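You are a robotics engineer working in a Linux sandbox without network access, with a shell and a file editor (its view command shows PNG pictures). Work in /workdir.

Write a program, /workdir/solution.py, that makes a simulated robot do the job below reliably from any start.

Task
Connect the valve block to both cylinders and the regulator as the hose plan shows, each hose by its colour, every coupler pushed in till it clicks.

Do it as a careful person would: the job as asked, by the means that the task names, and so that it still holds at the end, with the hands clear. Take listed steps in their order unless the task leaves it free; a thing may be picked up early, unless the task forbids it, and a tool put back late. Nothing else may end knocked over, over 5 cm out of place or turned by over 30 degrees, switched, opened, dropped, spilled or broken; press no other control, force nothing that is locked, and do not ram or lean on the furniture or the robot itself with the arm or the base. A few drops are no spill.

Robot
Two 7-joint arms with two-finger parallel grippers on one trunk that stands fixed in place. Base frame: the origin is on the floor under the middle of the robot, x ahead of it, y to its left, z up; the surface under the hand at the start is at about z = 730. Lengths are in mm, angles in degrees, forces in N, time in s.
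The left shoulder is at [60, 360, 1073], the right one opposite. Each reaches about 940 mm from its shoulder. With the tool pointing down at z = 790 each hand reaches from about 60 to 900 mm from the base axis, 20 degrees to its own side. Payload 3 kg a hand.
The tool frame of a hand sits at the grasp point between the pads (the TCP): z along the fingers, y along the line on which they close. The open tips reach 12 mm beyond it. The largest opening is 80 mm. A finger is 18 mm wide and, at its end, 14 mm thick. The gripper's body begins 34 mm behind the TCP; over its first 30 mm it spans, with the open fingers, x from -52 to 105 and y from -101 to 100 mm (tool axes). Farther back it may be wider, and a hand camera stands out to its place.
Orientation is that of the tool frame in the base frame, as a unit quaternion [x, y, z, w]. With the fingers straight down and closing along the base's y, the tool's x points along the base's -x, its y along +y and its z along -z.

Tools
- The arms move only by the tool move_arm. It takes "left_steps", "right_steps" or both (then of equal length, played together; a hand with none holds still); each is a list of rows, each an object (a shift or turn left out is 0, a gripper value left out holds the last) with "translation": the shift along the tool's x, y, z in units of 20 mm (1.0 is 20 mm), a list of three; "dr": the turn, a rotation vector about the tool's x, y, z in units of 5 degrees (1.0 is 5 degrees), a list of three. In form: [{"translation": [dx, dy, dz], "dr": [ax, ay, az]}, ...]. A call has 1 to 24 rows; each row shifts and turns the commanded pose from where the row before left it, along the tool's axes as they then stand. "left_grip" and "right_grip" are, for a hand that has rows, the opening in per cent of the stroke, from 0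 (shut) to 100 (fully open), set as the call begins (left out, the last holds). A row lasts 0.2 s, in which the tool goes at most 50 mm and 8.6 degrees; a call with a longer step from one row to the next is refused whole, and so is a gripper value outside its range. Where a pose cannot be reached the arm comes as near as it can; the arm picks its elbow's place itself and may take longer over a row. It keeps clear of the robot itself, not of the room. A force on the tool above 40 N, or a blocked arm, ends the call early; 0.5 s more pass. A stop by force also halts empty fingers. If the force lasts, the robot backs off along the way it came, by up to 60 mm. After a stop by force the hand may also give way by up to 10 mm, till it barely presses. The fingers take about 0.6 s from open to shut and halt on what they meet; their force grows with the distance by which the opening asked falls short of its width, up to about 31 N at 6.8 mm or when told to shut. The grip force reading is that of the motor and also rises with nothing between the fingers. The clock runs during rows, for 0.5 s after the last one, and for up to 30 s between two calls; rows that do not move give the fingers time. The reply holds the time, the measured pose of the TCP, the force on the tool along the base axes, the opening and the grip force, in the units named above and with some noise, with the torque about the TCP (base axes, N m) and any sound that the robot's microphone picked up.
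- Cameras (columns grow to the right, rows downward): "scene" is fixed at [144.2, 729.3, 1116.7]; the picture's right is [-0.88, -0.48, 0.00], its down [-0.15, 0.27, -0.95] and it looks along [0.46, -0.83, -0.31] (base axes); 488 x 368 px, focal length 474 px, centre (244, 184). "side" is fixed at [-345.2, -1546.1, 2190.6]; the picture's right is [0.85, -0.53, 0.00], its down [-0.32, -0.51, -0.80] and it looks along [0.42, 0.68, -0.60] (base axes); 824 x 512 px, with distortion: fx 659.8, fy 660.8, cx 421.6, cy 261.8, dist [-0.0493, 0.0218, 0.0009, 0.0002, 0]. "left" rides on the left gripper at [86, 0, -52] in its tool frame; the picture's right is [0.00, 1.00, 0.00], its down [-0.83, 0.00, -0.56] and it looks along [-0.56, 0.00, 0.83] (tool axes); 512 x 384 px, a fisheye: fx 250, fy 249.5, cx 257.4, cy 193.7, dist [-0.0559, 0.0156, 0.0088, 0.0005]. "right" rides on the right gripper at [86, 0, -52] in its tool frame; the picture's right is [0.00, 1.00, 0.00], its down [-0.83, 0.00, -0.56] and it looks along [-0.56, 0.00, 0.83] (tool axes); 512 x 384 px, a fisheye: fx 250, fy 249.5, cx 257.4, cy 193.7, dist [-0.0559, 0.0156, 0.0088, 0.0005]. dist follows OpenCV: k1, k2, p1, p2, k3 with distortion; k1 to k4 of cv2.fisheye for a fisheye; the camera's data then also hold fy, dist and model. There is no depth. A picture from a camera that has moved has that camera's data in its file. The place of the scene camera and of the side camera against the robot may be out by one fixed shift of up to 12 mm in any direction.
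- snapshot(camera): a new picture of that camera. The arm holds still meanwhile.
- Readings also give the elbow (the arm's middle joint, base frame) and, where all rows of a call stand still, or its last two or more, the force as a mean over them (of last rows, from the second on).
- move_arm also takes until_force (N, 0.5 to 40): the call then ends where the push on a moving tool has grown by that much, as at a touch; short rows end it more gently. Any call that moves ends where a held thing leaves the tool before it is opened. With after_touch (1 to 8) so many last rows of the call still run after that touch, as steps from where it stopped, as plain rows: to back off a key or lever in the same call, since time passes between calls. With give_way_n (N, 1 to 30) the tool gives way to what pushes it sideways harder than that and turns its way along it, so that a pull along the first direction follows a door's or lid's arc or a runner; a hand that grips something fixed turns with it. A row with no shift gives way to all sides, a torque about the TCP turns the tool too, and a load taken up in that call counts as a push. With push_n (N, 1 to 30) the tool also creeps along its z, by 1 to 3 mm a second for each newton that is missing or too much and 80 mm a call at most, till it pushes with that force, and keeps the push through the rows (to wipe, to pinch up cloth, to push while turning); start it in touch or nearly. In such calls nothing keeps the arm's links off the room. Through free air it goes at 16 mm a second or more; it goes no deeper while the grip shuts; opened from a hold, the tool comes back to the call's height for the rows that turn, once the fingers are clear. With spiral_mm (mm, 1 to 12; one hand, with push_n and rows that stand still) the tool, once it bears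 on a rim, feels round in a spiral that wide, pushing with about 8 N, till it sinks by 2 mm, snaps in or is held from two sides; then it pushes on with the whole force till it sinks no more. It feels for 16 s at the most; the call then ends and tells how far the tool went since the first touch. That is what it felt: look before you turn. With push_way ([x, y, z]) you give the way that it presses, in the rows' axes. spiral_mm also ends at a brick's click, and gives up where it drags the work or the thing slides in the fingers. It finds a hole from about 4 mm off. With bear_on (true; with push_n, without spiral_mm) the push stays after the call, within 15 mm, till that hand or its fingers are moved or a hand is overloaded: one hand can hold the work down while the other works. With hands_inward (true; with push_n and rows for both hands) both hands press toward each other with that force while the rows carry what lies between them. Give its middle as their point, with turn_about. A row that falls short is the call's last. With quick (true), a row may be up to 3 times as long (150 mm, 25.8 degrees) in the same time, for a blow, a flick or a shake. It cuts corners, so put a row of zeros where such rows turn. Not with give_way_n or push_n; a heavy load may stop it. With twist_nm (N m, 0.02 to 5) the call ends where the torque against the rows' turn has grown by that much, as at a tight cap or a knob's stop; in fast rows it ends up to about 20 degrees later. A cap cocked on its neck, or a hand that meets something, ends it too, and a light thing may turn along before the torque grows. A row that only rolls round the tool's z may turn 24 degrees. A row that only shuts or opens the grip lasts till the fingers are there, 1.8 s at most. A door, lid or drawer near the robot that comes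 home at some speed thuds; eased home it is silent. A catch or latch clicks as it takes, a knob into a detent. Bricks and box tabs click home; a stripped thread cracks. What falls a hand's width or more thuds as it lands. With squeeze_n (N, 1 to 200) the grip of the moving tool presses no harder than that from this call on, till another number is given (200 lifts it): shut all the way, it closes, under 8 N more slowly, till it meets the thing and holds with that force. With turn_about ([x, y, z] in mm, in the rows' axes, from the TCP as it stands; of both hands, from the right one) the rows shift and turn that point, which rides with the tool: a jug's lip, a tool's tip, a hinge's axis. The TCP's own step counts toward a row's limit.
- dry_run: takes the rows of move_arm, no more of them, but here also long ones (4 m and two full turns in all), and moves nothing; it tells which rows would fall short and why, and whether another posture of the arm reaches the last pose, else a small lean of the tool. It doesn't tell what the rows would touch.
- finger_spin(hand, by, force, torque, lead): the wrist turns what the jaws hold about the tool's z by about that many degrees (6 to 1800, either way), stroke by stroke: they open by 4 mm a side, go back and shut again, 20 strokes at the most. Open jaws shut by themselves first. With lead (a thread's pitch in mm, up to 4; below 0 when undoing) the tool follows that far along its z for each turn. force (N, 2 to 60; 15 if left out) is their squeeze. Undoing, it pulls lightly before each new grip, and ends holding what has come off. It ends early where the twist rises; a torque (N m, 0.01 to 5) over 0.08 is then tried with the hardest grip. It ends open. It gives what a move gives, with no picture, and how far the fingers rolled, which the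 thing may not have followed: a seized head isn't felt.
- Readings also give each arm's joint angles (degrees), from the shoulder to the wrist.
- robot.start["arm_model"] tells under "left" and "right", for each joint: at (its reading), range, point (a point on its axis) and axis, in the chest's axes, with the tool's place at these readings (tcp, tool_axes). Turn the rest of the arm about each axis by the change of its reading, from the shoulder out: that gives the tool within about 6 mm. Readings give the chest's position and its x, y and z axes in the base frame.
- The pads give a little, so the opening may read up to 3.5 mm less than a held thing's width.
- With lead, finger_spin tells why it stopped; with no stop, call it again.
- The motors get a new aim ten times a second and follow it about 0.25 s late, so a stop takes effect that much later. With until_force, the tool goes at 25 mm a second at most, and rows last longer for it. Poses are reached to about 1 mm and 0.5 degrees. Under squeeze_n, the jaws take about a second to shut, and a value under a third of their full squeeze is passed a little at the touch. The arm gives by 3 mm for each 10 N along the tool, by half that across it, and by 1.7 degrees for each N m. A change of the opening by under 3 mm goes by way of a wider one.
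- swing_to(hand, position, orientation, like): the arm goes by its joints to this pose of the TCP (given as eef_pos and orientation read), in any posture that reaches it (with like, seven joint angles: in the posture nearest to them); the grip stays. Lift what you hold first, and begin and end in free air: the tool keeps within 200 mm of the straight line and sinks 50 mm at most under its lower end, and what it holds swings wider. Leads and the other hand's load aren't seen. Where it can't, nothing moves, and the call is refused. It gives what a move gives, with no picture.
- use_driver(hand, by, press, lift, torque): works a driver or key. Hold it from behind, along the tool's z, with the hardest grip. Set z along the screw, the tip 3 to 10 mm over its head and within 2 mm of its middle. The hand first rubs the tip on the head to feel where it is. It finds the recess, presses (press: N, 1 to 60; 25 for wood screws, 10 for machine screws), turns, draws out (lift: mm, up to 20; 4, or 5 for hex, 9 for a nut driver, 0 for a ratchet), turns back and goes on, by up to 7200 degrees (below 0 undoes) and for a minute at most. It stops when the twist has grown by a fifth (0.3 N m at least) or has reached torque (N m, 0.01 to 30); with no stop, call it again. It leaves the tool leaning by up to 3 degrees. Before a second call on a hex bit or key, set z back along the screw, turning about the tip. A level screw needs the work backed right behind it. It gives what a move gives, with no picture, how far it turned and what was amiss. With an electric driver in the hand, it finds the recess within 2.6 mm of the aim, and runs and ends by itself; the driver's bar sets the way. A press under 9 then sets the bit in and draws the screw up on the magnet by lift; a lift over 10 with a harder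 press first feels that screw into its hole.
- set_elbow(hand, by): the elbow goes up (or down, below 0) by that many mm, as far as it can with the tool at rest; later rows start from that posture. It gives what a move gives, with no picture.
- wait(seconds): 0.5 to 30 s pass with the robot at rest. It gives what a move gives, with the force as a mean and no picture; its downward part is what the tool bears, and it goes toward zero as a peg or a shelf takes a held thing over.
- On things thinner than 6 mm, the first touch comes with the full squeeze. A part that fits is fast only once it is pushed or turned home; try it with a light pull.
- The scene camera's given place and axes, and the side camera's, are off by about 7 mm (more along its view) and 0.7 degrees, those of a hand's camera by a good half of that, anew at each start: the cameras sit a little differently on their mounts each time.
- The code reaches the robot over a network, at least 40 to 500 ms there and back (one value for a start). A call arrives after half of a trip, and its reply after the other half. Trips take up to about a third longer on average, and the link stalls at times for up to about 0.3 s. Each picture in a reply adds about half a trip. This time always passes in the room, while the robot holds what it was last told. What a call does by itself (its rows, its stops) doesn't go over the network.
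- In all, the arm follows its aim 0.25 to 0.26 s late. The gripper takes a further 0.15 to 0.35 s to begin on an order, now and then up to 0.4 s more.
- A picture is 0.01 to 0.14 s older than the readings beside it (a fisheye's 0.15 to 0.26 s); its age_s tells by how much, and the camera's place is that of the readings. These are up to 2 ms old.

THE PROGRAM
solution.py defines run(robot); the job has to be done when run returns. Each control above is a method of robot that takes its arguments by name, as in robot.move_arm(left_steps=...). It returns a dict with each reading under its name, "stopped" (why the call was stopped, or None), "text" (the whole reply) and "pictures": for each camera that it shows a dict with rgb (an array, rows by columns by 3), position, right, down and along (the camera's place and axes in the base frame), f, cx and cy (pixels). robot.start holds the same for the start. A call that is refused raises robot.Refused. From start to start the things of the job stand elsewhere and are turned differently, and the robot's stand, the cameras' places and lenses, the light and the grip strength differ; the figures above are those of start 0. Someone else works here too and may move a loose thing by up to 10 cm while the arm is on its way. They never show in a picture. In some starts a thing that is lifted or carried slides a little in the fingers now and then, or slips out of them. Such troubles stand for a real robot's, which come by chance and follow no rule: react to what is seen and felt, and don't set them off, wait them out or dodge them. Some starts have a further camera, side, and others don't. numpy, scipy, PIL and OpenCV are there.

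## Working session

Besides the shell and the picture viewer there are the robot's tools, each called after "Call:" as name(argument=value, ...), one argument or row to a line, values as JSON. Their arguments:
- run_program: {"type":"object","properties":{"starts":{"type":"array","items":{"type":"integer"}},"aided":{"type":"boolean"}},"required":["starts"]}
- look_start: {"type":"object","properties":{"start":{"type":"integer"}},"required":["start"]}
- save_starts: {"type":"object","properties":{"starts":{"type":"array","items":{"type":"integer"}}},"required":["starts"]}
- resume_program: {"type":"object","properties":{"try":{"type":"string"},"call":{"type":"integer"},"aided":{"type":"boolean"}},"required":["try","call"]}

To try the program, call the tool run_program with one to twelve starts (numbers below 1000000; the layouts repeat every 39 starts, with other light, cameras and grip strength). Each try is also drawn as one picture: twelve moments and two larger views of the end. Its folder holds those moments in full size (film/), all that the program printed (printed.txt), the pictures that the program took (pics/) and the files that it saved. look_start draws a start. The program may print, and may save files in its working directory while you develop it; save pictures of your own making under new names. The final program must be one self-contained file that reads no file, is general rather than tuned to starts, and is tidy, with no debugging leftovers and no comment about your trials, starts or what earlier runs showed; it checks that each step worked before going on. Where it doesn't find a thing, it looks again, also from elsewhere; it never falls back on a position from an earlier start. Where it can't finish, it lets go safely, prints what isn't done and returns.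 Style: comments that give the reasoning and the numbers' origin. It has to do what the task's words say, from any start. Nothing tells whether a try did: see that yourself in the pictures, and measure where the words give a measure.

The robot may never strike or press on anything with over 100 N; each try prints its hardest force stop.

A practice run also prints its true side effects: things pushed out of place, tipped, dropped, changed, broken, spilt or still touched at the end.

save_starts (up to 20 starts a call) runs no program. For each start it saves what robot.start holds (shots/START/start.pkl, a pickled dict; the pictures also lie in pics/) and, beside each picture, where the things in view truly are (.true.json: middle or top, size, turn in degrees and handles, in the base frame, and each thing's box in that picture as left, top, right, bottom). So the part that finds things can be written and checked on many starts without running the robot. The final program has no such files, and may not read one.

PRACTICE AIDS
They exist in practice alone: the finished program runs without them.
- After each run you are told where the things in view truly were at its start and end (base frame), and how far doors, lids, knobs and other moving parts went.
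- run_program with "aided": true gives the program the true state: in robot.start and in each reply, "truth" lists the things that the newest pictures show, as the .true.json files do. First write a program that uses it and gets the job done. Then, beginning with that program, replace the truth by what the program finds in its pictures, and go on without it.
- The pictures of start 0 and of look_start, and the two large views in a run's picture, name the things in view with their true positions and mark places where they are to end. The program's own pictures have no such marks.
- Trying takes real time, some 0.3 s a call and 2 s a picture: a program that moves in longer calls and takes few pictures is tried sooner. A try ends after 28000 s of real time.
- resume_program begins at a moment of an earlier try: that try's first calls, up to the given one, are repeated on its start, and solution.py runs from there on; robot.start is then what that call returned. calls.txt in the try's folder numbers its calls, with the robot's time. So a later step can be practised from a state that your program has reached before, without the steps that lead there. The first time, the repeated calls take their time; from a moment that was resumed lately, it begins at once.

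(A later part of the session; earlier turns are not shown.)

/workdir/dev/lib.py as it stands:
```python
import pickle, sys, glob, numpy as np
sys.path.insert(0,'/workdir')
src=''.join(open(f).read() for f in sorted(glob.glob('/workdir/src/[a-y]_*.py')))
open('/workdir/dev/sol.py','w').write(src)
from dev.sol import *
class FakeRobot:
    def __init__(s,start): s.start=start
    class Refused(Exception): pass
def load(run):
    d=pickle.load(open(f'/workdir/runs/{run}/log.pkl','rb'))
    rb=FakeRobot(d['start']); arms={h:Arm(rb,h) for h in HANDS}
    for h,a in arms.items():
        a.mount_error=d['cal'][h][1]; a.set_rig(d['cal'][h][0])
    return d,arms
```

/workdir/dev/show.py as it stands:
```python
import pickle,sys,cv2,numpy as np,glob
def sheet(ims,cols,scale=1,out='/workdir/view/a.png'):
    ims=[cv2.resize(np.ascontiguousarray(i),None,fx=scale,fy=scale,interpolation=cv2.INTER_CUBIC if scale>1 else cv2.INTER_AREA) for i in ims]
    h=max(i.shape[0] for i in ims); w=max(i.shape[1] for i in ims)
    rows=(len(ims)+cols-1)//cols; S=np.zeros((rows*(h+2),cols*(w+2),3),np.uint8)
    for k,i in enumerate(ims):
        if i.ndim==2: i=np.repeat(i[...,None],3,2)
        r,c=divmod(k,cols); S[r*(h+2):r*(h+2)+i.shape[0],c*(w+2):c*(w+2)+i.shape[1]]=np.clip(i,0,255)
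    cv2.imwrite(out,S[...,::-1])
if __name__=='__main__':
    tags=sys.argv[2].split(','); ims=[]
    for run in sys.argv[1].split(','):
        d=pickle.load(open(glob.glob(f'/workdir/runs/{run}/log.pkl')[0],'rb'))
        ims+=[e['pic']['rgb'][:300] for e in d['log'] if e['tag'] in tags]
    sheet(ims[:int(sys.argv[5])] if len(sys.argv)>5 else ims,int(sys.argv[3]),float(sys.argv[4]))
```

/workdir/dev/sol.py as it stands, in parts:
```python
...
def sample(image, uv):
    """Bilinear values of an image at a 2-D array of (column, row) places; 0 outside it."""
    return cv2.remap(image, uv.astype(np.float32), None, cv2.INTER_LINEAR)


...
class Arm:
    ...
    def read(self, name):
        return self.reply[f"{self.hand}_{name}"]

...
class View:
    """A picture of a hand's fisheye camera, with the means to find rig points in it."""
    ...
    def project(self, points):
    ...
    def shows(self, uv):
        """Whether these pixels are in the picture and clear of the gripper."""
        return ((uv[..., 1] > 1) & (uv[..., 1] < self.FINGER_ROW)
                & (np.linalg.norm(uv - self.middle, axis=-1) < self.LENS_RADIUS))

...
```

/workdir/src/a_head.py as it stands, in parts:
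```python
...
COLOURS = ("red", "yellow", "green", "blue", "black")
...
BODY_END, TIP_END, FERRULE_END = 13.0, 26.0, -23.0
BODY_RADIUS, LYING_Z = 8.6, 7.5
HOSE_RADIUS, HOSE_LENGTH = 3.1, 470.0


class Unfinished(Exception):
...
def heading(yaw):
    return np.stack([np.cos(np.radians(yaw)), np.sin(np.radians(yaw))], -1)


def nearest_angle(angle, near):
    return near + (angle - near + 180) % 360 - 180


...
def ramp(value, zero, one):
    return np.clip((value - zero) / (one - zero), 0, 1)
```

View /workdir/view/a.png

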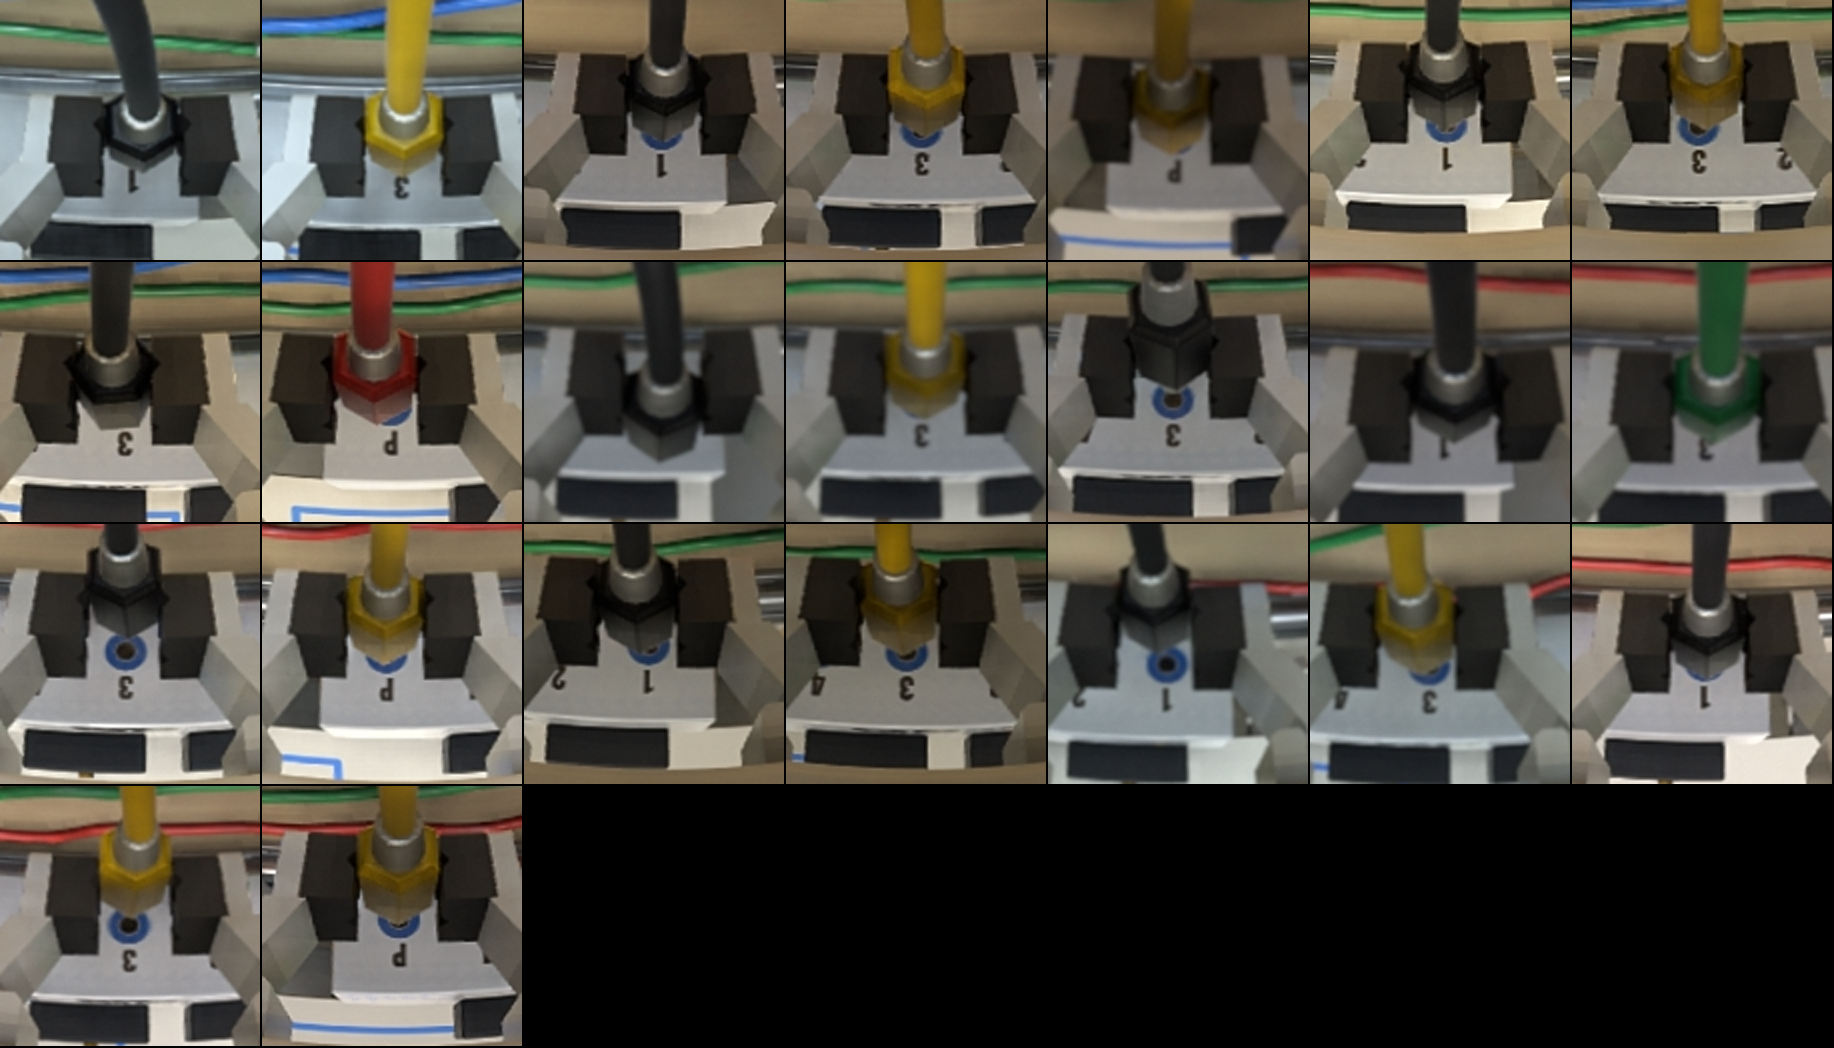

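```bash
cd /workdir/dev; cat > t13.py <<'EOF'
from lib import *
from show import sheet
ims=[]
xs,ys=np.arange(20,-540,-1.),np.arange(640,-720,-1.)
X,Y=np.meshgrid(xs,ys,indexing='ij'); P=np.stack([X,Y,0*X+5],-1)
for run in sorted(glob.glob('/workdir/runs/010_*')):
    d,arms=load(run.split('/')[-1])
    vs=[View(arms[e['hand']],e['pic']) for e in d['log'] if e['tag']=='park'][:2]
    best=np.full(X.shape,1e9); M=np.zeros(X.shape+(3,),np.float32)
    for v in vs:
        uv=v.project(P); dist=np.linalg.norm(P-v.place,axis=-1); dist[~v.shows(uv)]=1e9
        im=sample(v.rgb,uv); t=np.median(im[(dist<500)&(X<-30)],0); print(run[-7:],t,np.round(v.place))
        k=dist<best; M[k]=(im/t)[k]; best[k]=dist[k]
    M=M*150
    for y in (-600,530): M[:,int(640-y)]=(255,0,255)
    ims.append(M)
sheet(ims,2,0.68)
EOF
python t13.py
```

```text
start39 [174.51562 164.81445 136.92139] [-180.  231.  355.]
start39 [133.      121.5166   97.75781] [-177. -286.  365.]
start44 [166.15625 141.50195 105.     ] [-176.  227.  362.]
start44 [163.375   137.10449  99.8291 ] [-172. -288.  355.]
start48 [211.5     185.52441 142.05078] [-174.  230.  366.]
start48 [205.88281 176.8457  133.3125 ] [-173. -285.  351.]
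start53 [184.9414  167.6875  135.39844] [-175.  228.  356.]
start53 [167.09473  146.92676  115.049805] [-174. -288.  360.]
start59 [173.41699 153.5957  123.01123] [-172.  228.  344.]
start59 [190.79395 168.57812 131.90625] [-172. -288.  358.]
start61 [156.0625   137.1875   104.788086] [-169.  235.  358.]
start61 [149.65625  126.75244   91.333984] [-172. -287.  358.]
start66 [199.94434 189.36523 158.77344] [-170.  234.  359.]
start66 [147.15625  137.5625   112.302734] [-173. -294.  360.]
start73 [183.61719 160.21777 128.125  ] [-178.  228.  363.]
start73 [164.5     141.71387 110.87109] [-170. -289.  357.]
```

View /workdir/view/a.png

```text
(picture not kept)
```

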